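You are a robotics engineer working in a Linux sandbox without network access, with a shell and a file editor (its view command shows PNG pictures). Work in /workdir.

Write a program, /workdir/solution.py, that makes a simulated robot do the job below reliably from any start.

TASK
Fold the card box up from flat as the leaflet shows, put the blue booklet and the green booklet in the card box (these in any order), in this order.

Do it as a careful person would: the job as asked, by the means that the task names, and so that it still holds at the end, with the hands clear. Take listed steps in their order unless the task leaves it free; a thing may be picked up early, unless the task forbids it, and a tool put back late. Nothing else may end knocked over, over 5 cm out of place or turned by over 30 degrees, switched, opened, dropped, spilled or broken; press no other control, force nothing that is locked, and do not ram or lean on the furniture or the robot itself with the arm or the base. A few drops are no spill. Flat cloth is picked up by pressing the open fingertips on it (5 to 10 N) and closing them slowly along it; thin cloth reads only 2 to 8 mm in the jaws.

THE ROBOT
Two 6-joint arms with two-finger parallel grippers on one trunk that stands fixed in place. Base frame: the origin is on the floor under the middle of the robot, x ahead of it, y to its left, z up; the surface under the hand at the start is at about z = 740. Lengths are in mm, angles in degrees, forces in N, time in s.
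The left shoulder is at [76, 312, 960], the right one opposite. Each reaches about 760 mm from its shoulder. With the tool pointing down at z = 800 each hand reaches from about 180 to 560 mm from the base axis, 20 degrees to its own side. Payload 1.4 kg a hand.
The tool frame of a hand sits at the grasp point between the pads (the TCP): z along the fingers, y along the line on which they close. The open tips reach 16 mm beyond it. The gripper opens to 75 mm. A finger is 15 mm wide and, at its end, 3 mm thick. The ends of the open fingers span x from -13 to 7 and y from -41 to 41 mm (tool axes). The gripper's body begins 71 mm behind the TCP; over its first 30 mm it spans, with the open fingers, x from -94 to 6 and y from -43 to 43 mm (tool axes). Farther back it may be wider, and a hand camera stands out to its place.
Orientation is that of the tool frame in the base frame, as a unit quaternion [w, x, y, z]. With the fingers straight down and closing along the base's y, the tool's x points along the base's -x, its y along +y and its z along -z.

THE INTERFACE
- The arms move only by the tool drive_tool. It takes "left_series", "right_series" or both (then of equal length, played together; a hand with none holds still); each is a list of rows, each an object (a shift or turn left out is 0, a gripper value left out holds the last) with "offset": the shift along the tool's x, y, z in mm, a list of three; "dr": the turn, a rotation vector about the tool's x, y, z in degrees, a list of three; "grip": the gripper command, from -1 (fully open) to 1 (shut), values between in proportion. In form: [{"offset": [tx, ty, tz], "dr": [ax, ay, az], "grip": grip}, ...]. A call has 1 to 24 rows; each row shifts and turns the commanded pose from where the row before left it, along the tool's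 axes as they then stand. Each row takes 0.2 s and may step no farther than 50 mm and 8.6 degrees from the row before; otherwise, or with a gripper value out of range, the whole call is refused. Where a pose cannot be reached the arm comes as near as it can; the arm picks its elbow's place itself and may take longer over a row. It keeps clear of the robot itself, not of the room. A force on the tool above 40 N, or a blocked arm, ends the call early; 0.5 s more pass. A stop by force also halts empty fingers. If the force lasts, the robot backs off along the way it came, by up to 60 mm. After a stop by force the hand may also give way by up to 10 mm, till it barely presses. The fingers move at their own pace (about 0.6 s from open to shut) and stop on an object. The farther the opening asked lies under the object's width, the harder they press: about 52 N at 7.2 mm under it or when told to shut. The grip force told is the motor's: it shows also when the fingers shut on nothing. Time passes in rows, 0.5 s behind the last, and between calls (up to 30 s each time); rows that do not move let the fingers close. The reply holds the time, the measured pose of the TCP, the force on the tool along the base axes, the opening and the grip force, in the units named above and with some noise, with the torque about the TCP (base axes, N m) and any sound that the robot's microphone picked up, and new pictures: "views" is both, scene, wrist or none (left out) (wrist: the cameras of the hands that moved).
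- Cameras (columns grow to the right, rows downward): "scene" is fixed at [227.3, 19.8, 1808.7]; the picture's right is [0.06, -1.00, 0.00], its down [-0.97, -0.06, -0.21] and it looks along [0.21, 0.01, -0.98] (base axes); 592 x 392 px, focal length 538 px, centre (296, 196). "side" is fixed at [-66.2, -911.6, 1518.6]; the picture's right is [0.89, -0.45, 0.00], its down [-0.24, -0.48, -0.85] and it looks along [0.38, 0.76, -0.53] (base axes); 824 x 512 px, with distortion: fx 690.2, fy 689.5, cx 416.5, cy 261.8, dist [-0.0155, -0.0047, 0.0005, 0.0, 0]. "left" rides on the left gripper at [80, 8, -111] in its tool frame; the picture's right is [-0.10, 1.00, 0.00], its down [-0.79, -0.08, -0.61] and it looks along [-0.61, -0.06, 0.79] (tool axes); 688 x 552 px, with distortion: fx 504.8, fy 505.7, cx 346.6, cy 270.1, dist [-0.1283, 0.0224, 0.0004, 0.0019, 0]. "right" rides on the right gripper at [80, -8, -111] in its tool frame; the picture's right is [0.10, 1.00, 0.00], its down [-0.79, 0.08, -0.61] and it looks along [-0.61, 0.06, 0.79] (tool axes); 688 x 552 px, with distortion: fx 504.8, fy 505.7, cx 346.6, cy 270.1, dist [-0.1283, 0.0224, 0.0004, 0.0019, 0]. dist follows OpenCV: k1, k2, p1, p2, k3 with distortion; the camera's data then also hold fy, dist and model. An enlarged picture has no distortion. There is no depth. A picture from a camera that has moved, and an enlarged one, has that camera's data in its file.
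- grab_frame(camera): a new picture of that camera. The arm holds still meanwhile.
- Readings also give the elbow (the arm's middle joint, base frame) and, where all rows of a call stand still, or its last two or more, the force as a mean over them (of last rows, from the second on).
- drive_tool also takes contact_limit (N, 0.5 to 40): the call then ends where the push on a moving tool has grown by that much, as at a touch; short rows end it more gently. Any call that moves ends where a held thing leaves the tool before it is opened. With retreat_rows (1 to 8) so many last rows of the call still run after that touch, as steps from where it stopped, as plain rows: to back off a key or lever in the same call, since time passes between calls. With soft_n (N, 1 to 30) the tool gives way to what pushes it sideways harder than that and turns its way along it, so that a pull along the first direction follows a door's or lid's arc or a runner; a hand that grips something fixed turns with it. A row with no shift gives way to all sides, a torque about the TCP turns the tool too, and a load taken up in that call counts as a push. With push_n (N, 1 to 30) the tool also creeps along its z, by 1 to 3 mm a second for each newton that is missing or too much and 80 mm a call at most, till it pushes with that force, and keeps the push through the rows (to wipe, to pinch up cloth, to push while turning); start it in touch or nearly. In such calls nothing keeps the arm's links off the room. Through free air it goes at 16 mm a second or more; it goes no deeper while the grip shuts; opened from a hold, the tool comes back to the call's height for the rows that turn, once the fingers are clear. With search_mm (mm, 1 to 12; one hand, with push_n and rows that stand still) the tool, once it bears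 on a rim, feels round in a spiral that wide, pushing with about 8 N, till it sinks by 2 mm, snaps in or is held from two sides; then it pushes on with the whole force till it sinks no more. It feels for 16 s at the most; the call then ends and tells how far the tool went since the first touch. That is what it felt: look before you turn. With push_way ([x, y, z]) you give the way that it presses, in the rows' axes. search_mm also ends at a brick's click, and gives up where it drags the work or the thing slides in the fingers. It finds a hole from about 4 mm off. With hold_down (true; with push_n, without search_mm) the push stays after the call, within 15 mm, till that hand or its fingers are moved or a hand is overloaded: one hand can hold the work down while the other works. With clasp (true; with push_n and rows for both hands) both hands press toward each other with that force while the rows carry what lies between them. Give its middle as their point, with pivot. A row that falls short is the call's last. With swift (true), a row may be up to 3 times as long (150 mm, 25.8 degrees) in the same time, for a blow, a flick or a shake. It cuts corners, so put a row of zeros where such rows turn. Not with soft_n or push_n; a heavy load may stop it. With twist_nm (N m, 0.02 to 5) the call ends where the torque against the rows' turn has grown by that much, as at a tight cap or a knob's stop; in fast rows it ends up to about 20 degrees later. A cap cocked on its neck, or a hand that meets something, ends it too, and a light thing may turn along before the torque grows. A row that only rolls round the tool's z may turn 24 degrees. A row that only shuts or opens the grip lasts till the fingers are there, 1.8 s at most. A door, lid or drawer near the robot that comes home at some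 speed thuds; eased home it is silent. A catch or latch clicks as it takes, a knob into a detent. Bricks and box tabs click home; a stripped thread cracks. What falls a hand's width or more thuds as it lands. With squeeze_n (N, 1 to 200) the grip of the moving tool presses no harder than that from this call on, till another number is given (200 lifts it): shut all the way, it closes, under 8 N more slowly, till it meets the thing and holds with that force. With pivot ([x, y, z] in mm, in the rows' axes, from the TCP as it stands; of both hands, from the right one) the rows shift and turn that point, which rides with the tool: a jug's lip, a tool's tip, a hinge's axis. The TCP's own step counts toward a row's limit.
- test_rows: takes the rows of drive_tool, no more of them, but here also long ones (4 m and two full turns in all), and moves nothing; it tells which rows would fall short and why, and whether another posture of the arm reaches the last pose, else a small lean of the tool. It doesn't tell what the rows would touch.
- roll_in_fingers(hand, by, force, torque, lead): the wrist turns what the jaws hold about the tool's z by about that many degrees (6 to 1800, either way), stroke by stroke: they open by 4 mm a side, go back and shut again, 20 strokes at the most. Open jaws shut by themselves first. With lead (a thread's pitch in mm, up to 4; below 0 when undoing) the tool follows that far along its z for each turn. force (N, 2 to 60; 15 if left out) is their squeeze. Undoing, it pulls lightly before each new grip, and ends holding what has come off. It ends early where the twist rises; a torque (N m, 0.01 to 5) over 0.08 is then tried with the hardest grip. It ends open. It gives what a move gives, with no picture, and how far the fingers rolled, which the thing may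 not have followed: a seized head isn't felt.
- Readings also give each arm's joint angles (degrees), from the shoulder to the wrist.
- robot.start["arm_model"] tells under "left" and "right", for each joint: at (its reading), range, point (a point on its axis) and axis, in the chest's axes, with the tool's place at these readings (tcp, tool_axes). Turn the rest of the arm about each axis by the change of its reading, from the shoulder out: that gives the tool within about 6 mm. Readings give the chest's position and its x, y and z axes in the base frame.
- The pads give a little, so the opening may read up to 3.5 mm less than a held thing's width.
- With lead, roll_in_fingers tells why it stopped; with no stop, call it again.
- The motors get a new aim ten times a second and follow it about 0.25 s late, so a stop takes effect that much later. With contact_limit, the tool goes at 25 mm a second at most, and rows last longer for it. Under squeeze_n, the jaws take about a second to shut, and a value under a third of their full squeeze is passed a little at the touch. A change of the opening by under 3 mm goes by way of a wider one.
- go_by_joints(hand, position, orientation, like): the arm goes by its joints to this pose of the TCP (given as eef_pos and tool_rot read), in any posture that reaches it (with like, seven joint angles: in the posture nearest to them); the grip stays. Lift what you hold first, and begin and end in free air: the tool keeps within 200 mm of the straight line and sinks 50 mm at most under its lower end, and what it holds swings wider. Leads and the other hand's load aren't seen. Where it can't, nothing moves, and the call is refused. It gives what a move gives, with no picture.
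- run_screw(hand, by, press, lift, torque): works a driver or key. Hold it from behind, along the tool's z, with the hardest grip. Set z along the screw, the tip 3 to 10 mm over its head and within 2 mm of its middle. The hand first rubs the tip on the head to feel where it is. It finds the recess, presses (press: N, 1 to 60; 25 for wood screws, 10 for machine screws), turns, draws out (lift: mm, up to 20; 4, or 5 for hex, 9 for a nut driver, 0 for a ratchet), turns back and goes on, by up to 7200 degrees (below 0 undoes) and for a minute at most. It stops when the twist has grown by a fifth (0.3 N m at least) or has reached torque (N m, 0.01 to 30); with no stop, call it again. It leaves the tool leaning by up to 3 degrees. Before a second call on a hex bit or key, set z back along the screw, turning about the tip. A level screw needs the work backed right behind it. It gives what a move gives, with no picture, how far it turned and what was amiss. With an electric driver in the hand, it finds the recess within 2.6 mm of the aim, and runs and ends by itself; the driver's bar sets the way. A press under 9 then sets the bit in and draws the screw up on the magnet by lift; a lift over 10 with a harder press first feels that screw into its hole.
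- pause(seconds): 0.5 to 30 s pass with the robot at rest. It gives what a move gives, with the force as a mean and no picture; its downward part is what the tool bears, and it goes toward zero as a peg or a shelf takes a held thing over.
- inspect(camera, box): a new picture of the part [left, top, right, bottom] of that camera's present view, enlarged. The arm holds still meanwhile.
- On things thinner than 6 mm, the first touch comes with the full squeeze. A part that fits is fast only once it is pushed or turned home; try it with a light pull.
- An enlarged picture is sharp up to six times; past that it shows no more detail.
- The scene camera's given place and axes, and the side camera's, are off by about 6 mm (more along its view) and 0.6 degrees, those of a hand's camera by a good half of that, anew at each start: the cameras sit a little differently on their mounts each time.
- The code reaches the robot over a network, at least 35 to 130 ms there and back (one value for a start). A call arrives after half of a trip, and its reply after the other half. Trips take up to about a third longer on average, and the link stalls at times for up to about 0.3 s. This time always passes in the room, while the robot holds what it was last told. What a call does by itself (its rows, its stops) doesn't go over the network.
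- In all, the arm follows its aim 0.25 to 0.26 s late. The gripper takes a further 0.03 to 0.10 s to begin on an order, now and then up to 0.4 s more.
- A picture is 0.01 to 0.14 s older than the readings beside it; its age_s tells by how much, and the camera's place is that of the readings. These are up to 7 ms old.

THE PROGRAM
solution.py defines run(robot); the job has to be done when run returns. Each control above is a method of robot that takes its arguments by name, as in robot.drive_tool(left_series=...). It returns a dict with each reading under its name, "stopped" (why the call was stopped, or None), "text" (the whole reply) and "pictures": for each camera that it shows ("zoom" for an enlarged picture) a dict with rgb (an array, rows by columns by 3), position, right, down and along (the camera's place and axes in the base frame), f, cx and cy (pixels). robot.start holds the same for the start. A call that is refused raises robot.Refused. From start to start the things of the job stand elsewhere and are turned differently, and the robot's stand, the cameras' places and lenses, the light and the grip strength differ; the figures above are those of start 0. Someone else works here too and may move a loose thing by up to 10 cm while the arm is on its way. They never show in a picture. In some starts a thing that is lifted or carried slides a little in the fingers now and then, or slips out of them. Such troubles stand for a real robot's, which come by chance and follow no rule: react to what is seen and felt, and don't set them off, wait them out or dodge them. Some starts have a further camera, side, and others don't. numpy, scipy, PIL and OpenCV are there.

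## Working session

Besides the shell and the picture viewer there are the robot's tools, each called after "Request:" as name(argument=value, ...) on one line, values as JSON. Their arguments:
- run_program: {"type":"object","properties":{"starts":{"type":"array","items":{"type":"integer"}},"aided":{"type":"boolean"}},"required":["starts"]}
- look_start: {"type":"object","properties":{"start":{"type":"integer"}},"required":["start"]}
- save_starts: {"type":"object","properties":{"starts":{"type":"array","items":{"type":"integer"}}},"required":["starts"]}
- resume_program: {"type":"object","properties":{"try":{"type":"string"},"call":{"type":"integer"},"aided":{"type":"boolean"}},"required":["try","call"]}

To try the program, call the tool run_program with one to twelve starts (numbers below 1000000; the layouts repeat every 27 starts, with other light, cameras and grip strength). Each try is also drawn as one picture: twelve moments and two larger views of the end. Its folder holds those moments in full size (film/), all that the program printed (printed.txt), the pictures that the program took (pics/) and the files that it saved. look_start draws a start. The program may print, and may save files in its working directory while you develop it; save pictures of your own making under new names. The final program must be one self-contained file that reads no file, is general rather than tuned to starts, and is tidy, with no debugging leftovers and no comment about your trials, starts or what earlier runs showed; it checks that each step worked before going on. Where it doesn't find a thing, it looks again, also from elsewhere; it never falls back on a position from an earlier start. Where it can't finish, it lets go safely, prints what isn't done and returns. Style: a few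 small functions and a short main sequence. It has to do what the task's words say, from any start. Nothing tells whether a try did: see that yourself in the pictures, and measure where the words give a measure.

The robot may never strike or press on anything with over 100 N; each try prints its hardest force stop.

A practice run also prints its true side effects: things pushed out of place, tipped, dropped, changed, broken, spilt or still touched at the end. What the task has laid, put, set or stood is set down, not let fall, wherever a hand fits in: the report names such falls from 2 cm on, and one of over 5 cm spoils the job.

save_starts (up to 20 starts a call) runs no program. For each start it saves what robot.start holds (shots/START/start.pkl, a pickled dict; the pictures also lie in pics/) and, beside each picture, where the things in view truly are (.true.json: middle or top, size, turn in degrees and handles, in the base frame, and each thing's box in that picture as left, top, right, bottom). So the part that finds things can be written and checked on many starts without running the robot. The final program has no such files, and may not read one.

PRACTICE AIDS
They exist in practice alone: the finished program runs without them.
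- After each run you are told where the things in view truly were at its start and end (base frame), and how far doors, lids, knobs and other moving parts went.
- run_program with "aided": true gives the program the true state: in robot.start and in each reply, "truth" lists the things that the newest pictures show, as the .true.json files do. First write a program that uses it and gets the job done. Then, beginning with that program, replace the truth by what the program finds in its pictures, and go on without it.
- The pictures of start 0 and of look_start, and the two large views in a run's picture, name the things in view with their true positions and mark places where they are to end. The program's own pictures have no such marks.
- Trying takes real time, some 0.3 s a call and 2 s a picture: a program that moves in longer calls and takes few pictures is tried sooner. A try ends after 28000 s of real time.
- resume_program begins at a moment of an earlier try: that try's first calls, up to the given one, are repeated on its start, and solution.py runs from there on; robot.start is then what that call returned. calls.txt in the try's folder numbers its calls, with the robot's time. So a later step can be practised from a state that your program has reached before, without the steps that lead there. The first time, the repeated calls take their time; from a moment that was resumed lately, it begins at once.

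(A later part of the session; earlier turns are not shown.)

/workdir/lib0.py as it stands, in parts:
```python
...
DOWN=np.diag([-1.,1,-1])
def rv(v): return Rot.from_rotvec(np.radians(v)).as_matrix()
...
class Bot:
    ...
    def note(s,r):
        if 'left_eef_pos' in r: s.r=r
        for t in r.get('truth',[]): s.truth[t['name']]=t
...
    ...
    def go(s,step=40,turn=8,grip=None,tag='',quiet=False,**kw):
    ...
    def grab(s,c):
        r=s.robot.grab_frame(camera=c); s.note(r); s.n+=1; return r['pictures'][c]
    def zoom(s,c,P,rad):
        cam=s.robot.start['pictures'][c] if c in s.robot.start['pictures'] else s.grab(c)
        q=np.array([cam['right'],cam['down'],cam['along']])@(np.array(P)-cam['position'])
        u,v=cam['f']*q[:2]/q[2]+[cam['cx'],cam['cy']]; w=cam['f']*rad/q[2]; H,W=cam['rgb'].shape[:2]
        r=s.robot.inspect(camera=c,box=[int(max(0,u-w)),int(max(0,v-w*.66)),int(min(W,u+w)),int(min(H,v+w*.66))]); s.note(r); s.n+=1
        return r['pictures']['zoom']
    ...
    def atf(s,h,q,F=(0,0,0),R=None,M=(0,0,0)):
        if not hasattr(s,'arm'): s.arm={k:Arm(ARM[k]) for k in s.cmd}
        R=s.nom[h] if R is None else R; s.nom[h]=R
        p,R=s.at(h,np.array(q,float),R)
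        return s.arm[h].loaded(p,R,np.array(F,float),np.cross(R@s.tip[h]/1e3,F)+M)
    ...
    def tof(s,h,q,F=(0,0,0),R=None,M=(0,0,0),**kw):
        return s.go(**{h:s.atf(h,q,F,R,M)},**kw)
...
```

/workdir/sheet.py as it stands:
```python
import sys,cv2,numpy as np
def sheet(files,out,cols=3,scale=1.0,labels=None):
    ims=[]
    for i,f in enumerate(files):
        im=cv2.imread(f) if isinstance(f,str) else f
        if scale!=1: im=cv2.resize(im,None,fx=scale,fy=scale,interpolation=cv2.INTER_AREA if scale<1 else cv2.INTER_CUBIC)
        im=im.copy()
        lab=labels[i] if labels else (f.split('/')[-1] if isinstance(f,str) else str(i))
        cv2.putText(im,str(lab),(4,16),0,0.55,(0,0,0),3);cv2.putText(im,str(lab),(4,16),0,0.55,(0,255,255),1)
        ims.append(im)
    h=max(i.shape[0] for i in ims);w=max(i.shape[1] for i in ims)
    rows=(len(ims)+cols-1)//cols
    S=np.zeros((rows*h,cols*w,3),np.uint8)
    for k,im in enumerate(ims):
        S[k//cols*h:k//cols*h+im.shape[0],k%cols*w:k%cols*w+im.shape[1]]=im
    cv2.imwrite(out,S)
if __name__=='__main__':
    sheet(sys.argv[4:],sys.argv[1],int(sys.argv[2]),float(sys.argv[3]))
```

```bash
cd /workdir && ls && cat lib0.py && cat e9.py && cat last.sh
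```

```text
e1.py
e2.py
e3.py
e4.py
e5.py
e6.py
e7.py
e8.py
e9.py
fit0.py
geo.py
idk.py
kin.py
last.sh
lib0.py
pics
rect.py
runs
sheet.py
shots
solution.py
start0
view
import numpy as np, pickle, re
from scipy.spatial.transform import Rotation as Rot
np.set_printoptions(linewidth=200,formatter={'float':lambda x:'%g'%(round(x,1)+0)})
_f=open('log.txt','w')
def print(*a): _f.write(' '.join(map(str,a))+'\n'); _f.flush()
DOWN=np.diag([-1.,1,-1])
def rv(v): return Rot.from_rotvec(np.radians(v)).as_matrix()
def vec(R): return np.degrees(Rot.from_matrix(R).as_rotvec())
def ori(yaw=0,lx=0,ly=0): return rv([ly,-lx,0])@rv([0,0,yaw])@DOWN
class Bot:
    def __init__(s,robot):
        s.robot=robot; s.r=robot.start; s.n=0; s.truth={}; s.note(robot.start)
        s.cmd={h:s.pose(h) for h in ('left','right')}; s.tip={h:np.array([0,0,16.]) for h in s.cmd}; s.c=np.array(s.truth['card box']['centre'][:2]+[752.])
    def note(s,r):
        if 'left_eef_pos' in r: s.r=r
        for t in r.get('truth',[]): s.truth[t['name']]=t
        for l in r['text'].split('\n'):
            if not re.match(r'time_s|(left|right)_|chest|stopped|\w+ joints allow|.*times; it has|truth',l) and l.strip(): print('   NOTE',l[:200])
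    def pose(s,h):
        w,x,y,z=s.r[h+'_tool_rot']; return np.array(s.r[h+'_eef_pos']),Rot.from_quat([x,y,z,w]).as_matrix()
    def rows(s,h,way,step=40,turn=8,grip=None):
        p,R=s.cmd[h]; out=[]
        for q,Q in way:
            q=np.array(q,float); Q=R if Q is None else Q
            d=vec(R.T@Q); n=int(max(1,np.ceil(np.linalg.norm(q-p)/step),np.ceil(np.linalg.norm(d)/turn)))
            dp=(q-p)/n
            for i in range(n):
                row={'offset':(R.T@dp).tolist(),'dr':(d/n).tolist()}
                if grip is not None: row['grip']=grip
                p=p+dp; R=R@rv(d/n); out.append((row,(p,R)))
        return out
    def go(s,step=40,turn=8,grip=None,tag='',quiet=False,**kw):
        ways={h:kw.pop(h) for h in ('left','right') if h in kw}
        S={h:s.rows(h,w if isinstance(w,list) else [w],step,turn,grip) for h,w in ways.items()}
        n=max(map(len,S.values())); c0=dict(s.cmd)
        for h in S: S[h]+=[({'offset':[0,0,0]},S[h][-1][1])]*(n-len(S[h]))
        for i in range(0,n,24):
            r=s.robot.drive_tool(**{h+'_series':[x[0] for x in S[h][i:i+24]] for h in S},**kw); s.note(r); s.n+=1
            for h in S: s.cmd[h]=S[h][i:i+24][-1][1]
            if r['stopped']:
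                print('   STOP',r['stopped'][11:60]) if 'as was asked' not in r['stopped'] else 0
                k=int(re.search(r'row (\d+)',r['stopped']).group(1))-1+i
                for h in S:
                    a,A=S[h][k-1][1] if k else c0[h]; e=S[h][k][1][0]-a
                    t=np.clip((s.pose(h)[0]-a)@e/(e@e+1e-9),-5,1)
                    s.cmd[h]=(a+t*e,A) if 'on the row' in r['stopped'] else s.pose(h)
                break
        if not quiet:
            for h in S: s.show(h,tag)
        return r
    def show(s,h,tag=''):
        p,R=s.pose(h); q,Q=s.cmd[h]
        print(s.n,tag,h[0],(p+R@s.tip[h]-s.c).round(),'e',(p-q).round(),'F',np.array(s.r[h+'_contact_force']).round(),'op',round(s.r[h+'_opening']),[v for k,v in s.r.items() if 'sound' in k or 'heard' in k] or '',s.angles())
    def angles(s):
        o=[]
        for n,t in s.truth.items():
            if 'now' in t and abs(t['now'])>0.5: o.append(''.join(w[0] for w in n.split()[2:])+'=%d'%t['now'])
        b=s.truth.get('card box')
        return ' '.join(o)+' box %d %d %d y%d t%d'%(*(np.array(b['centre'])-s.c),b['yaw']+90,b['tilt'])
    def grab(s,c):
        r=s.robot.grab_frame(camera=c); s.note(r); s.n+=1; return r['pictures'][c]
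    def zoom(s,c,P,rad):
        cam=s.robot.start['pictures'][c] if c in s.robot.start['pictures'] else s.grab(c)
        q=np.array([cam['right'],cam['down'],cam['along']])@(np.array(P)-cam['position'])
        u,v=cam['f']*q[:2]/q[2]+[cam['cx'],cam['cy']]; w=cam['f']*rad/q[2]; H,W=cam['rgb'].shape[:2]
        r=s.robot.inspect(camera=c,box=[int(max(0,u-w)),int(max(0,v-w*.66)),int(min(W,u+w)),int(min(H,v+w*.66))]); s.note(r); s.n+=1
        return r['pictures']['zoom']
    def hold(s,h,n=8):
        R=s.cmd[h][1]
        r=s.robot.drive_tool(**{h+'_series':[{'offset':[0,0,0]}]*3},push_n=n,push_way=(R.T@[0,0,-1]).tolist(),hold_down=True); s.note(r); s.n+=1
        s.show(h,'hold')
    def touch(s,h,d=(0,0,-40),lim=5):
        return s.go(**{h:(s.cmd[h][0]+d,None)},contact_limit=lim,step=4,tag='touch')
    def at(s,h,q,R=None):
        R=s.cmd[h][1] if R is None else R
        return s.c+q-R@s.tip[h],R
    def to(s,h,*qs,R=None,**kw):
        return s.go(**{h:[s.at(h,np.array(q,float),R) for q in qs]},**kw)
    def where(s,h):
        p,R=s.pose(h); return p+R@s.tip[h]-s.c
    def push(s,h,d,n,way=(0,0,-1),step=8,tag='push',**kw):
        R=s.cmd[h][1]; way=np.array(way,float); way/=np.linalg.norm(way)
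        r=s.go(**{h:[s.cmd[h]]*2+[(s.cmd[h][0]+d,None)]},push_n=n,push_way=(R.T@way).tolist(),step=step,tag=tag,**kw)
        if 'chest axes' in r['text'] and r['text'].split('chest axes')[1].count('\n'): print('   ',r['text'].split('chest axes')[1].split('\n',1)[1][:200])
        return r
    def recentre(s):
        s.c=np.array(s.truth['card box']['centre'][:2]+[752.])
    def atf(s,h,q,F=(0,0,0),R=None,M=(0,0,0)):
        if not hasattr(s,'arm'): s.arm={k:Arm(ARM[k]) for k in s.cmd}
        R=s.nom[h] if R is None else R; s.nom[h]=R
        p,R=s.at(h,np.array(q,float),R)
        return s.arm[h].loaded(p,R,np.array(F,float),np.cross(R@s.tip[h]/1e3,F)+M)
    nom={}
    def tof(s,h,q,F=(0,0,0),R=None,M=(0,0,0),**kw):
        return s.go(**{h:s.atf(h,q,F,R,M)},**kw)
ARM={'left': {'at': [-36.76, 4.89, 0.0, 91.1, 83.58, 90.56, -36.42], 'range': [[-148.0, 173.0], [-88.0, 118.0], [0.0, 0.0], [2.0, 175.0], [-88.0, 88.0], [2.0, 178.0], [-118.0, 118.0]], 'point': [[60.0, 300.0, -40.9], [76.0, 311.9, 0.0], [76.0, 311.9, 0.0], [94.1, 325.4, 263.0], [294.3, 475.0, 297.1], [326.4, 499.0, 223.4], [294.8, 475.8, 187.8]], 'axis': [[0.0, 0.0, -1.0], [-0.5984, 0.8012, 0.0], [0.0, 0.0, 0.0], [-0.5984, 0.8012, 0.0], [-0.5984, 0.8012, 0.0], [0.8012, 0.5984, 0.0075], [-0.0001, -0.0123, 0.9999]], 'slides': [False, False, False, False, False, False, False], 'tcp': [250.8, 477.1, 56.8], 'tool_axes': [[-1.0, -0.0059, -0.0002], [-0.0059, 0.9999, 0.0123], [0.0001, 0.0123, -0.9999]]}, 'right': {'at': [31.43, 16.24, 0.0, 89.53, 74.4, 90.2, 31.22], 'range': [[-148.0, 173.0], [-88.0, 118.0], [0.0, 0.0], [2.0, 175.0], [-88.0, 88.0], [2.0, 178.0], [-118.0, 118.0]], 'point': [[60.0, -300.0, -40.9], [77.1, -289.6, 0.0], [77.1, -289.6, 0.0], [140.1, -251.0, 253.5], [355.2, -119.6, 244.6], [388.7, -99.1,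 170.5], [355.0, -119.9, 135.3]], 'axis': [[0.0, 0.0, 1.0], [-0.5214, 0.8533, 0.0], [0.0, 0.0, 0.0], [-0.5214, 0.8533, 0.0], [-0.5214, 0.8533, 0.0], [-0.8533, -0.5214, 0.0029], [-0.0006, -0.0045, -1.0]], 'slides': [False, False, False, False, False, False, False], 'tcp': [310.9, -120.6, 4.4], 'tool_axes': [[-1.0, -0.0037, 0.0007], [-0.0037, 1.0, -0.0045], [-0.0006, -0.0045, -1.0]]}}
class Arm:
    K=np.array([80,80,80,10,10,10.])
    def __init__(s,m):
        J=[0,1,3,4,5,6]; s.a=np.array(m['axis'])[J]; s.a/=np.linalg.norm(s.a,axis=1)[:,None]
        s.p=np.array(m['point'])[J]+[0,0,960]; s.at=np.array(m['at'])[J]; s.rg=np.array(m['range'])[J]
        s.tcp=np.array(m['tcp'])+[0,0,960]; s.R=Rot.from_matrix(np.array(m['tool_axes']).T).as_matrix(); s.q=np.array([30,50,90,40,90,0.])
    def fk(s,q):
        R=np.eye(3); t=np.zeros(3); A=[];P=[]
        for a,p,d in zip(s.a,s.p,q-s.at):
            A.append(R@a); P.append(R@p+t); r=rv(a*d); t=R@(p-r@p)+t; R=R@r
        p=R@s.tcp+t; A=np.array(A)
        return p,R@s.R,np.c_[np.cross(A,p-P)/1e3,A].T
    def ik(s,p,R):
        q=np.array([30,50,90,40,90,0.]); W=np.array([1,1,1,.2,.2,.2])
        for i in range(40):
            a,A,J=s.fk(q); e=np.r_[(p-a)/1e3,np.radians(vec(R@A.T))]*W; J=J*W[:,None]
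            if np.linalg.norm(e)<1e-4: break
            d=np.degrees(np.linalg.solve(J.T@J+1e-4*np.eye(6),J.T@e)); q=np.clip(q+d/max(1,abs(d).max()/20),*s.rg.T)
        return q,1e3*np.linalg.norm(e)
    def loaded(s,p,R,F,M):
        q,e=s.ik(p,R); a,A,J=s.fk(q); b,B,_=s.fk(q+np.degrees(J.T@np.r_[F,M]/s.K))
        return p+b-a,B@A.T@R
def run(robot):
    b=Bot(robot); c=b.c
    b.go(left=(c+[100,20,120],ori(-90,10,-30)),right=([300,-350,950],DOWN),grip=1,quiet=True)
    b.tip['left']=np.array([5,0,16]); b.tip['right']=np.array([5,0,16])
    b.tof('left',[122,0,15],R=ori(-90,10,-30),quiet=True); b.tof('left',[122,0,0],F=[0,0,-2],step=4)
    b.tof('left',[32,0,0],F=[-1,0,-2],step=8,tag='shove'); b.tof('left',[45,0,40],tag='up'); b.recentre(); print(b.c)
    b.tof('left',[-5,45,20],R=ori(-90,0,-20),quiet=True); b.tof('left',[-5,45,3],step=4); b.tof('left',[-5,45,3],F=[-1,0,-16],step=4)
    Y=-55
    b.tof('right',[-130,Y,80],R=ori(90,20,35),quiet=True); b.tof('right',[-125,Y,10],quiet=True)
    b.tof('right',[-122,Y,-16],step=4,tag='down')
    b.tof('right',[-100,Y,-16],tag='in',step=5)
    b.grab('right')
    def pol(a,r): a=np.radians(a); return np.array([-61.5-r*np.cos(a),Y,r*np.sin(a)])
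    def ang(): return b.truth['card box front wall']['now']
    for a in (-10,0,10,20,30,45,60):
        b.tof('right',pol(a,36),tag='up %d'%a,step=3,quiet=True);b.go(right=[b.cmd['right']]*3,tag='still'); print(b.r['right_mean force'])
    b.grab('right')
    for A in (60,90,105,120,135,150):
        b.go(right=[b.atf('right',pol(a,36)+[-3,0,0]) for a in range(int(ang())//10*10,A,10)]+[b.atf('right',pol(A,36)+[-3,0,0],F=[2,0,0])],quiet=True,step=6)
        b.go(right=[b.cmd['right']]*3,tag='fold %d'%A); print(b.r['right_mean force'])
        if A in(90,150): b.grab('right')
        b.go(right=[b.atf('right',pol(a,36)+[-3,0,0]) for a in range(A,max(A-90,-10),-10)],tag='back',step=10)
    b.note(robot.pause(seconds=10)); b.show('right')
    b.grab('right'); b.grab('left')
    b.zoom('side',b.c,200)
    b.show('left')
#!/bin/bash
# usage: last.sh [cols scale]  -> prints log, makes sheet of pics
d=$(ls -d runs/* | tail -1); echo $d; cut -c1-220 $d/log.txt; tail -5 $d/printed.txt
f=$(ls $d/pics/*.png | grep -v /000_ | sort); [ -n "$f" ] && python3 sheet.py view/a.png ${1:-4} ${2:-0.6} $f
```

View /workdir/start0/pics/000_scene.png

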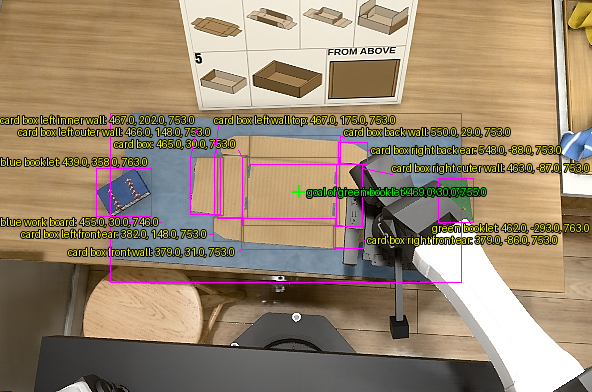

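View /workdir/start0/pics/000_side.png

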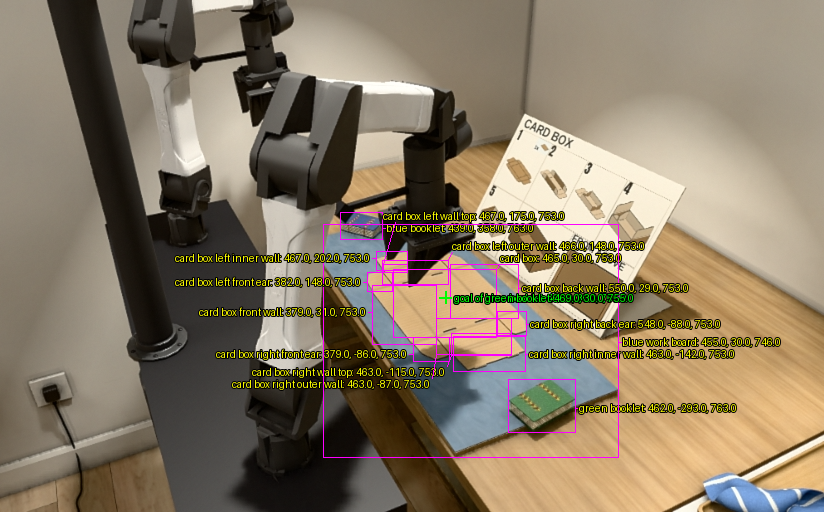

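```bash
cd /workdir && ./last.sh 3 0.7; ls runs/015* runs/015*/film; cat runs/015*/calls.txt | head -40
```

```text
runs/015_start0
3  l [117 4 -5] e [3 0 7] F [8 -3 1] op 0   box 0 0 1 y-1 t0
4 shove l [30 2 -5] e [13 -4 8] F [6 -2 0] op 0   box -82 -1 2 y-1 t0
5 up l [41 1 34] e [-3 0 -6] F [0 2 -3] op 0   box -84 -1 2 y-1 t0
[381 29 752]
7  l [-4 45 5] e [0 0 2] F [0 1 0] op 0   box 0 0 2 y-1 t0
8  l [-12 50 -2] e [35 -24 30] F [-2 2 16] op 0   box -1 0 1 y-1 t0
11 down r [-122 -55 -17] e [0 0 -1] F [0 0 2] op 0   box 0 0 1 y-1 t0
12 in r [-104 -54 -17] e [-4 1 -1] F [-2 0 0] op 0   box 0 0 1 y-1 t0
   NOTE taken
15 still r [-105 -56 -11] e [-7 -1 -5] F [-1 0 -1] op 0  fw=2 box 0 0 1 y-1 t0
[-1.06, 0.43, -1.71]
17 still r [-105 -57 -7] e [-7 -2 -6] F [-2 1 -1] op 0  fw=2 box 0 0 1 y-1 t0
[-0.98, 0.43, -1.47]
19 still r [-100 -55 4] e [-3 0 -2] F [-1 0 -1] op 0  fw=1 box 0 0 1 y-1 t0
[-0.49, -0.19, -0.86]
21 still r [-98 -54 10] e [-3 0 -2] F [-1 0 -1] op 0  fw=1 box 0 0 1 y-1 t0
[-0.12, -0.04, -0.92]
23 still r [-94 -55 17] e [-2 0 -1] F [0 -1 0] op 0  fw=1 box 0 0 1 y-1 t0
[-0.35, -0.33, -0.68]
25 still r [-89 -56 23] e [-2 0 -2] F [0 0 0] op 0  fw=1 box 0 0 1 y-1 t0
[-0.16, 0.04, -1.2]
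27 still r [-80 -55 30] e [-1 0 -1] F [0 1 -1] op 0  fw=1 box 0 0 1 y-1 t0
[-0.35, 0.18, -0.55]
   NOTE taken
30 fold 60 r [-72 -53 37] e [-2 0 -2] F [-2 -1 -1] op 0  fw=1 box 0 0 1 y-1 t0
[-0.27, -0.01, 0.14]
31 back r [-101 -54 1] e [0 1 1] F [0 -1 1] op 0  fw=1 box 0 0 1 y-1 t0
33 fold 90 r [-54 -53 44] e [-3 0 0] F [0 0 2] op 0  fw=1 box 0 0 1 y-1 t0
[-0.62, -0.52, 0.18]
   NOTE taken
35 back r [-100 -53 7] e [0 1 1] F [1 -1 2] op 0  fw=1 box 0 0 1 y-1 t0
38 fold 105 r [-44 -52 43] e [-2 1 0] F [0 0 1] op 0  fw=1 box 0 0 1 y-1 t0
[-0.43, -0.36, 0.68]
39 back r [-97 -54 16] e [0 1 1] F [1 0 0] op 0  fw=1 box 0 0 1 y-1 t0
42 fold 120 r [-34 -53 40] e [-1 0 1] F [0 0 1] op 0  fw=1 box 0 0 1 y-1 t0
[-0.31, -0.29, 0.8]
43 back r [-92 -53 24] e [1 2 1] F [1 0 1] op 0  fw=1 box 0 0 1 y-1 t0
46 fold 135 r [-27 -51 34] e [-1 1 1] F [0 1 0] op 0  fw=1 box 0 0 1 y-1 t0
[0.03, 0.3, 0.42]
47 back r [-86 -54 29] e [-1 1 -1] F [2 1 -1] op 0  fw=1 box 0 0 1 y-1 t0
50 fold 150 r [-22 -53 25] e [-2 0 -1] F [-1 0 1] op 0  fw=1 box 0 0 1 y-1 t0
[-0.62, -0.41, 0.24]
   NOTE taken
52 back r [-77 -55 33] e [0 0 -1] F [0 -2 0] op 0  fw=1 box 0 0 1 y-1 t0
52  r [-77 -55 33] e [0 0 -1] F [0 0 0] op 0  fw=1 box 0 0 1 y-1 t0
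   NOTE taken
   NOTE taken
55  l [-11 50 -2] e [36 -24 30] F [0 0 14] op 0  fw=1 box 0 0 1 y-1 t0
runs/015_start0:
calls.txt
film
film.png
log.txt
pics
printed.txt
solution.py

runs/015_start0/film:
00_0s.png
01_12s.png
02_17s.png
03_29s.png
04_41s.png
05_47s.png
06_64s.png
07_74s.png
08_85s.png
09_97s.png
10_104s.png
11_115s.png
1 3.4 s drive_tool
2 4.5 s drive_tool
3 6.7 s drive_tool
4 9.8 s drive_tool
5 10.8 s drive_tool
6 12.2 s drive_tool
7 13.7 s drive_tool
8 17.5 s drive_tool
9 20.8 s drive_tool
10 21.8 s drive_tool
11 23.8 s drive_tool
12 25.3 s drive_tool
13 25.5 s grab_frame
14 26.9 s drive_tool
15 28.0 s drive_tool
16 29.2 s drive_tool
17 30.4 s drive_tool
18 31.5 s drive_tool
19 32.7 s drive_tool
20 33.9 s drive_tool
21 35.0 s drive_tool
22 36.2 s drive_tool
23 37.3 s drive_tool
24 38.7 s drive_tool
25 39.8 s drive_tool
26 41.2 s drive_tool
27 42.4 s drive_tool
28 42.4 s grab_frame
29 47.2 s drive_tool
30 48.3 s drive_tool
31 50.5 s drive_tool
32 55.3 s drive_tool
33 56.5 s drive_tool
34 56.5 s grab_frame
35 59.1 s drive_tool
36 64.5 s drive_tool
37 65.2 s drive_tool
38 66.4 s drive_tool
39 69.0 s drive_tool
40 74.3 s drive_tool
```

View /workdir/view/a.png

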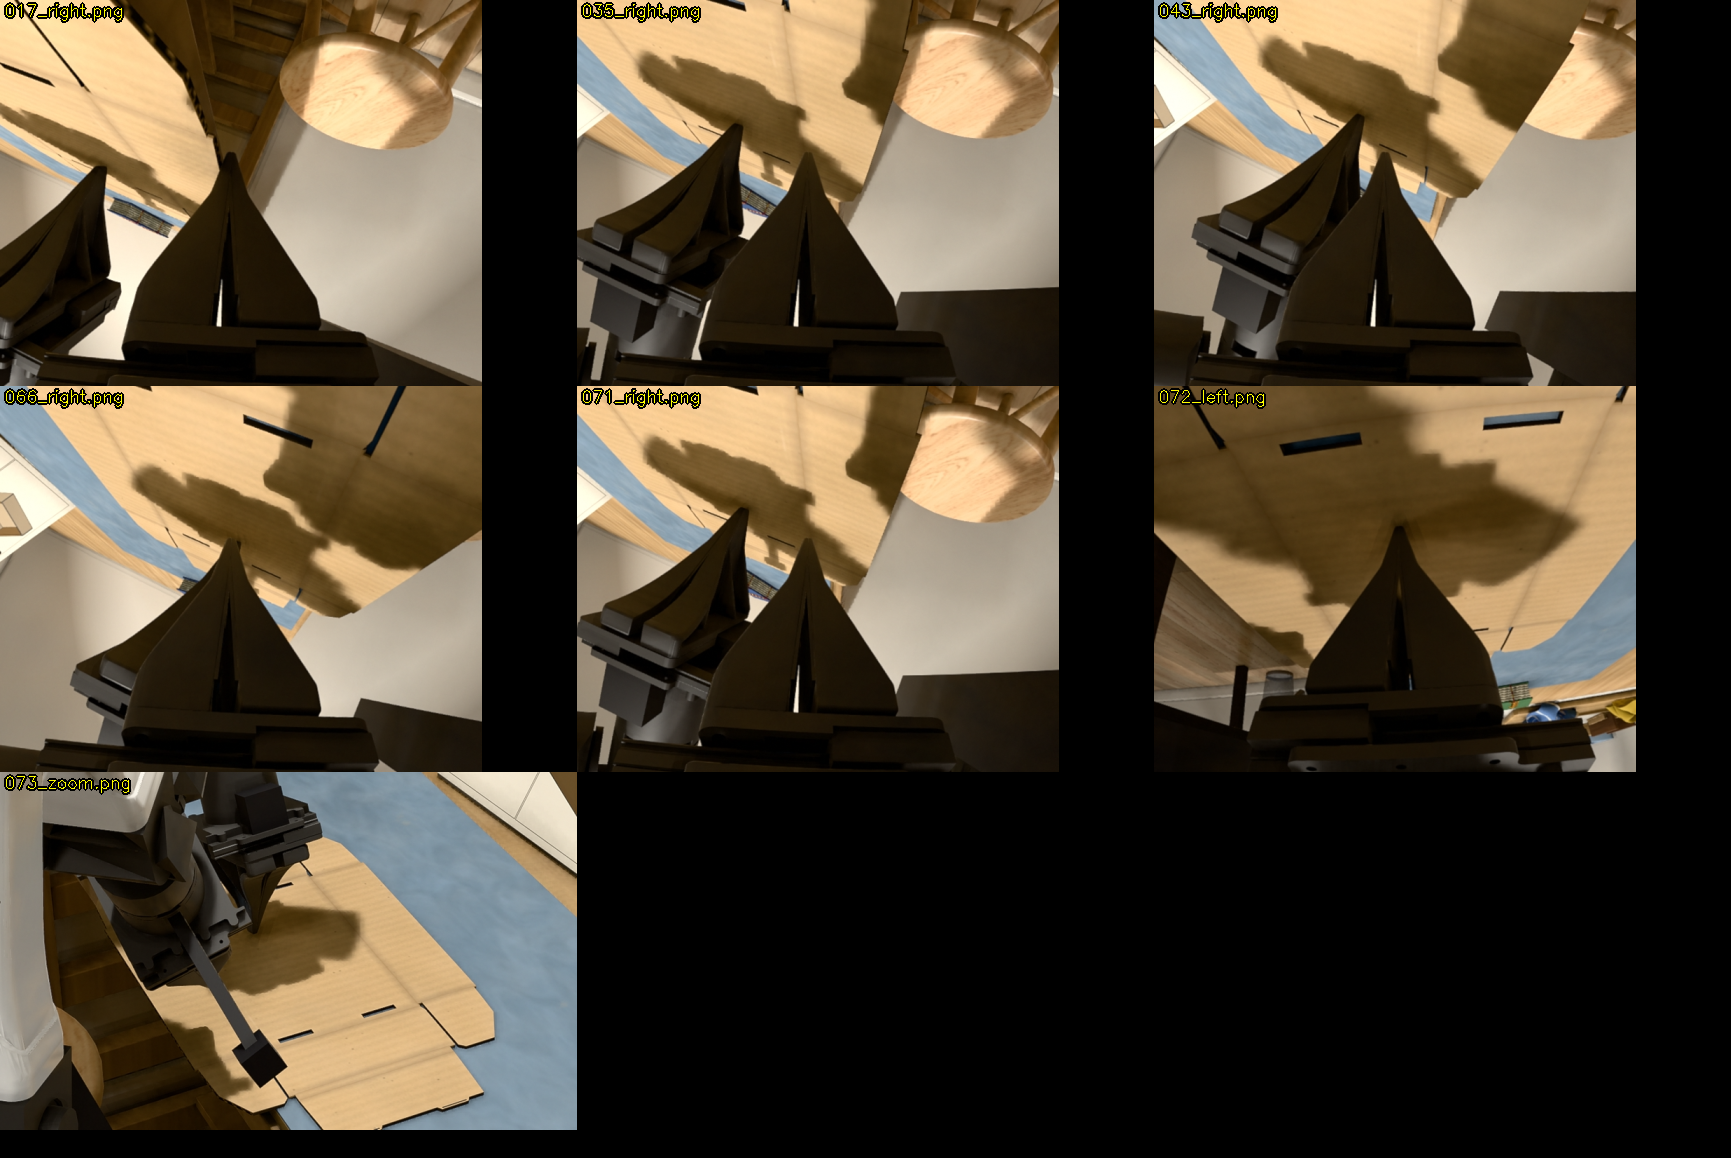

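```bash
cd /workdir
python3 - <<'E'
s=open('lib0.py').read()
s=s.replace("if not re.match(r'time_s|","if not re.match(r'taken|time_s|")
s=s.replace("class Bot:","def oriw(yaw=0,lx=0,ly=0): return rv([0,-lx,0])@rv([ly,0,0])@rv([0,0,yaw])@DOWN\ndef orie(yaw=0,lx=0,ly=0): return rv([ly,0,0])@rv([0,-lx,0])@rv([0,0,yaw])@DOWN\ndef gr(mm): return 1-mm/37.5\nclass Bot:")
open('lib0.py','w').write(s)
E
cat > e10.py <<'E'
def run(robot):
    b=Bot(robot); c=b.c; print(c)
    Y=-60
    def pol(a,r): a=np.radians(a); return np.array([-61.5-r*np.cos(a),Y,2+r*np.sin(a)])
    def ang(): return b.truth['card box front wall']['now']
    def still(t):
        b.go(right=[b.cmd['right']]*3,tag=t); print('      F',b.r['right_mean force'],'M',b.r['right_moment'],ang())
    b.tip['right']=np.array([-3,30,-2]); R=oriw(90,25,20)
    b.tof('right',[-135,Y,80],R=R,grip=gr(60),quiet=True); b.tof('right',[-130,Y,20],quiet=True)
    b.tof('right',[-125,Y,0],step=4,tag='down')
    b.tof('right',[-104,Y,0],F=[2,0,0],tag='in',step=5)
    b.grab('right')
    for a in (10,20,30,45,65):
        r=np.radians(a)
        b.tof('right',pol(a,44),F=[2+2*np.sin(r),0,2*np.cos(r)],step=3,quiet=True); still('up %d'%a)
    b.grab('right')
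    b.tip['right']=np.array([-3,0,16])
    b.go(right=[b.atf('right',pol(65,20))],step=3,grip=gr(40),tag='half')
    b.go(right=[b.cmd['right']]*3,grip=1,tag='shut')
    for A in (65,90,105,120,135):
        b.go(right=[b.atf('right',pol(a,20),R=oriw(90,90-a,20)) for a in list(range(int(ang()),A,5))+[A]],quiet=True,step=6,grip=1)
        still('fold %d'%A)
        b.go(right=[b.cmd['right']]*3,grip=gr(60),tag='open')
        still('rest')
        if A in (90,135): b.grab('right')
        if A<135: b.go(right=[b.cmd['right']]*3,grip=1,tag='shut')
    b.go(right=(b.cmd['right'][0]+[0,0,60],None),tag='away')
    b.note(robot.pause(seconds=20)); still('20s')
    b.zoom('side',b.c,200)
E
cat lib0.py e10.py > solution.py
```

```text
(no output)
```

Request:
resume_program(try="015_start0", call=8, aided=true)

```text
start 0: the program ran to its end; ended at 113 s after 53 calls; force stops 1, the hardest at 40 N; side effects: order box is still touched; picture: runs/016_start0/film.png
truly, at the start (base frame, mm): card box middle [465.0, 30.0, 753.0], turned -91.0 degrees; blue booklet middle [439.0, 358.0, 763.0], turned 36.0 degrees; card box inside top [469.0, 30.0, 755.0], turned -91.0 degrees; green booklet middle [462.0, -293.0, 763.0], turned -82.0 degrees; card box right front ear middle [379.0, -86.0, 753.0], turned to 0.0 degrees (shut 90.0, open 0.0); card box right wall top middle [463.0, -115.0, 753.0], turned to 0.0 degrees (shut 90.0, open 0.0); card box right inner wall middle [463.0, -142.0, 753.0], turned to 0.0 degrees (shut 90.0, open 0.0); card box right outer wall middle [463.0, -87.0, 753.0], turned to 0.0 degrees (shut 90.0, open 0.0); card box front wall middle [379.0, 31.0, 753.0], turned to 0.0 degrees (shut 90.0, open 0.0); blue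 work board middle [455.0, 30.0, 746.0], turned -91.0 degrees; card box right back ear middle [548.0, -88.0, 753.0], turned to 0.0 degrees (shut 90.0, open 0.0); card box left front ear middle [382.0, 148.0, 753.0], turned to 0.0 degrees (shut 90.0, open 0.0); card box back wall middle [550.0, 29.0, 753.0], turned to 0.0 degrees (shut 90.0, open 0.0); card box left outer wall middle [466.0, 148.0, 753.0], turned to 0.0 degrees (shut 90.0, open 0.0); card box left wall top middle [467.0, 175.0, 753.0], turned to 0.0 degrees (shut 90.0, open 0.0); card box left inner wall middle [467.0, 202.0, 753.0], turned to 0.0 degrees (shut 90.0, open 0.0)
truly, at the end (base frame, mm): card box middle [414.0, 48.0, 753.0], turned -88.0 degrees; blue booklet middle [439.0, 358.0, 763.0], turned 36.0 degrees; green booklet middle [462.0, -292.0, 763.0], turned -82.0 degrees; card box left outer wall middle [410.0, 166.0, 754.0], turned to 0.1 degrees (shut 90.0, open 0.0); blue work board middle [455.0, 30.0, 746.0], turned -91.0 degrees; card box left wall top middle [410.0, 193.0, 754.0], turned to -0.0 degrees (shut 90.0, open 0.0); card box front wall middle [328.0, 46.0, 754.0], turned to 0.1 degrees (shut 90.0, open 0.0); card box right front ear middle [333.0, -71.0, 754.0], turned to 0.1 degrees (shut 90.0, open 0.0); card box left front ear middle [326.0, 163.0, 754.0], turned to 0.1 degrees (shut 90.0, open 0.0); card box back wall middle [499.0, 51.0, 754.0], turned to 0.2 degrees (shut 90.0, open 0.0); card box left back ear middle [495.0, 167.0, 754.0], turned to 0.1 degrees (shut 90.0, open 0.0); card box left inner wall middle [409.0, 220.0, 754.0], turned to -0.0 degrees (shut 90.0, open 0.0); card box right outer wall middle [417.0, -69.0, 754.0], turned to 0.1 degrees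 (shut 90.0, open 0.0); card box right wall top middle [418.0, -97.0, 754.0], turned to 0.0 degrees (shut 90.0, open 0.0); card box right inner wall middle [419.0, -123.0, 754.0], turned to 0.0 degrees (shut 90.0, open 0.0); card box right back ear middle [501.0, -66.0, 754.0], turned to 0.0 degrees (shut 90.0, open 0.0)
truly, parts that move: card box right front ear turns from 90 (shut) to 0 (open) degrees: 0 at the start, 0 to 0.1 on the way, 0.1 at the end; card box right wall top turns from 90 (shut) to 0 (open) degrees: 0 at the start, 0 to 0 on the way, 0 at the end; card box right inner wall turns from 90 (shut) to 0 (open) degrees: 0 at the start, 0 to 0 on the way, 0 at the end; card box right outer wall turns from 90 (shut) to 0 (open) degrees: 0 at the start, 0 to 0.1 on the way, 0.1 at the end; card box front wall turns from 90 (shut) to 0 (open) degrees: 0 at the start, 0 to 9.3 on the way, 0.1 at the end; card box right back ear turns from 90 (shut) to 0 (open) degrees: 0 at the start, 0 to 0.1 on the way, 0 at the end; card box left front ear turns from 90 (shut) to 0 (open) degrees: 0 at the start, 0 to 0.1 on the way, 0.1 at the end; card box back wall turns from 90 (shut) to 0 (open) degrees: 0 at the start, -0.1 to 0.2 on the way, 0.2 at the end
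```

```bash
cd /workdir && ./last.sh 3 0.7
```

```text
runs/016_start0
[380 29 752]
3 down r [-124 -58 3] e [1 2 3] F [0 0 1] op 60   box 1 0 1 y-1 t0
4 in r [-106 -57 2] e [-12 0 -4] F [-3 0 1] op 60   box 1 0 1 y-1 t0
7 up 10 r [-105 -57 9] e [-16 -5 -14] F [-2 0 -3] op 60  fw=8 box 1 0 1 y-1 t0
      F [-2.16, 0.4, -3.55] M [0.04, -0.04, 0.04] 8.2
9 up 20 r [-102 -61 14] e [-17 -9 -17] F [-2 0 -4] op 60  fw=9 box 3 -1 1 y0 t0
      F [-1.69, 0.7, -3.48] M [-0.01, 0.03, 0.03] 9.2
11 up 30 r [-87 -54 31] e [-7 -3 -7] F [0 -1 -1] op 60   box 6 -1 1 y2 t0
      F [-1.1, -0.66, -1.02] M [-0.01, 0.08, -0.03] 0.3
13 up 45 r [-72 -50 46] e [-1 1 -1] F [0 0 -1] op 60   box 6 -1 1 y2 t0
      F [0.03, 0.02, -1.15] M [0.01, -0.01, -0.03] 0.3
15 up 65 r [-57 -50 56] e [0 2 1] F [0 0 0] op 60   box 6 -1 1 y2 t0
      F [-0.46, -0.37, -0.38] M [0.01, -0.01, 0.0] 0.3
17 half r [-67 -57 24] e [3 2 4] F [0 2 -2] op 40   box 6 -1 1 y2 t0
18 shut r [-68 -58 23] e [2 2 3] F [-1 0 0] op 0   box 6 -1 1 y2 t0
   NOTE right hand out of reach, approached as far as the arm can: row 4 (row 4: the arm would meet the robot's body; short by 3.0 mm and 6.0 degrees)
20 fold 65 r [-70 -57 16] e [-5 3 -8] F [0 0 0] op 0   box 6 -1 1 y2 t0
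      F [0.27, 0.09, 0.96] M [0.01, 0.0, -0.02] 0.3
21 open r [-66 -56 22] e [-1 4 -2] F [1 0 2] op 59   box 6 -1 1 y2 t0
22 rest r [-66 -56 22] e [-1 4 -2] F [0 0 2] op 59   box 6 -1 1 y2 t0
      F [0.4, 0.37, 1.67] M [-0.04, 0.0, -0.06] -0.0
23 shut r [-69 -58 17] e [-4 1 -7] F [0 -1 0] op 0   box 6 -1 1 y2 t0
   NOTE right hand out of reach, approached as far as the arm can: row 1 (row 1: the arm would meet the robot's body; short by 5.0 mm and 7.0 degrees)
26 fold 90 r [-67 -59 18] e [-13 1 -7] F [0 1 -1] op 0   box 6 -1 1 y2 t0
      F [0.22, 0.32, -1.42] M [-0.03, -0.02, 0.0] -0.0
27 open r [-67 -59 18] e [-13 1 -6] F [0 0 0] op 60   box 6 -1 1 y2 t0
28 rest r [-67 -59 18] e [-13 1 -6] F [0 1 0] op 60   box 6 -1 1 y2 t0
      F [0.03, 0.45, -0.39] M [-0.03, -0.02, -0.01] -0.0
30 shut r [-67 -59 18] e [-14 1 -7] F [0 1 -1] op 0   box 6 -1 1 y2 t0
   NOTE right hand out of reach, approached as far as the arm can: row 3 (row 3: the arm would meet the robot's body; short by 3.0 mm and 7.0 degrees)
33 fold 105 r [-69 -59 19] e [-16 1 -1] F [-5 -2 2] op 0   box 6 -1 1 y2 t0
      F [-4.88, -1.28, 1.85] M [0.07, -0.34, 0.2] -0.0
   NOTE right hand out of reach, approached as far as the arm can: row 1 (row 1: the arm can't take that pose from this posture; short by 0.0 mm and 3.0 degrees)
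34 open r [-98 -61 19] e [-44 -1 -1] F [-6 -1 4] op 60   box 8 0 1 y2 t0
35 rest r [-98 -61 19] e [-44 -1 -1] F [-7 0 3] op 60   box 8 0 1 y2 t0
      F [-7.43, -0.15, 3.2] M [0.15, -0.76, 0.32] 0.1
36 shut r [-70 -58 21] e [-17 2 0] F [1 0 0] op 0   box 8 0 1 y2 t0
   NOTE right hand out of reach, approached as far as the arm can: row 7 (row 7: the arm would meet the robot's body; short by 3.0 mm and 5.0 degrees)
   NOTE the right forearm leant on something, up to 6 N
39 fold 120 r [-94 -60 59] e [-41 0 39] F [-16 -6 16] op 0   box 13 5 1 y2 t0
      F [-16.1, -6.08, 15.9] M [1.01, -1.78, 0.53] 0.1
40 open r [-115 -64 78] e [-61 -3 58] F [-20 -10 22] op 58   box 21 9 1 y2 t0
41 rest r [-115 -64 78] e [-61 -3 58] F [-20 -9 21] op 58   box 21 10 1 y2 t0
      F [-20.17, -8.92, 21.08] M [1.85, -2.3, 0.62] 0.1
42 shut r [-89 -59 54] e [-37 1 35] F [-13 -5 15] op 0   box 21 10 1 y2 t0
   NOTE right hand out of reach, approached as far as the arm can: row 10 (row 10: the arm would meet the robot's body; short by 2.0 mm and 5.0 degrees)
   NOTE stops so far: 1, the hardest at 40 N
   STOP row 18 (right hand): the force on the tool passed
   NOTE stops so far: 1, the hardest at 40 N
45 fold 135 r [-105 -71 79] e [6 3 -6] F [-3 -2 -1] op 0   box 34 19 1 y2 t0
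      F [-2.4, -1.39, 0.02] M [0.06, 0.07, -0.02] 0.1
   NOTE stops so far: 1, the hardest at 40 N
46 open r [-107 -74 81] e [3 1 -4] F [-3 -2 0] op 60   box 34 19 1 y2 t0
   NOTE stops so far: 1, the hardest at 40 N
47 rest r [-107 -74 81] e [3 1 -4] F [-2 -1 0] op 60   box 34 19 1 y2 t0
      F [-1.76, -1.58, 0.02] M [0.06, 0.06, -0.08] 0.1
   NOTE right hand out of reach, approached as far as the arm can: row 1 (row 1: joint 4 at its end (1 is at the shoulder); short by 29.0 mm and 0.0 degrees)
   NOTE stops so far: 1, the hardest at 40 N
49 away r [-107 -74 81] e [3 1 -64] F [-3 -1 0] op 60   box 34 19 1 y2 t0
   NOTE stops so far: 1, the hardest at 40 N
   NOTE stops so far: 1, the hardest at 40 N
50 20s r [-106 -74 81] e [4 0 -64] F [0 -2 0] op 60   box 34 19 1 y2 t0
      F [-1.51, -1.36, -0.02] M [0.06, 0.05, -0.04] 0.1
```

```bash
cd /workdir && cat > e10.py <<'E'
def run(robot):
    b=Bot(robot); c=b.c; print(c)
    Y=-70
    def pol(a,r): a=np.radians(a); return np.array([-61.5-r*np.cos(a),Y,2+r*np.sin(a)])
    def ang(): return b.truth['card box front wall']['now']
    def still(t):
        b.go(right=[b.cmd['right']]*3,tag=t); print('      M',b.r['right_moment'],ang())
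    b.tip['right']=np.array([-3,25,-8]); R=oriw(90,25,35)
    b.tof('right',[-135,Y,80],R=R,grip=gr(50),quiet=True); b.tof('right',[-130,Y,20],quiet=True)
    b.tof('right',[-125,Y,0],step=4,tag='down')
    b.tof('right',[-108,Y,0],F=[4,0,0],tag='in',step=5)
    b.grab('right')
    for a,fx,fz in ((3,5,2),(8,6,4),(15,7,5),(25,7,5),(35,7,4),(50,7,3),(65,7,2)):
        b.tof('right',pol(a,47),F=[fx,0,fz],step=3,quiet=True); still('up %d'%a)
    b.grab('right')
    b.tof('right',pol(60,40)+[-25,0,0],step=8,quiet=True); still('rest')
    b.note(robot.pause(seconds=20)); still('20s')
    b.zoom('side',b.c,200)
E
sed -i "s/r'taken|time_s|/r'taken|stops so far|time_s|/" lib0.py; cat lib0.py e10.py > solution.py
```

```text
(no output)
```

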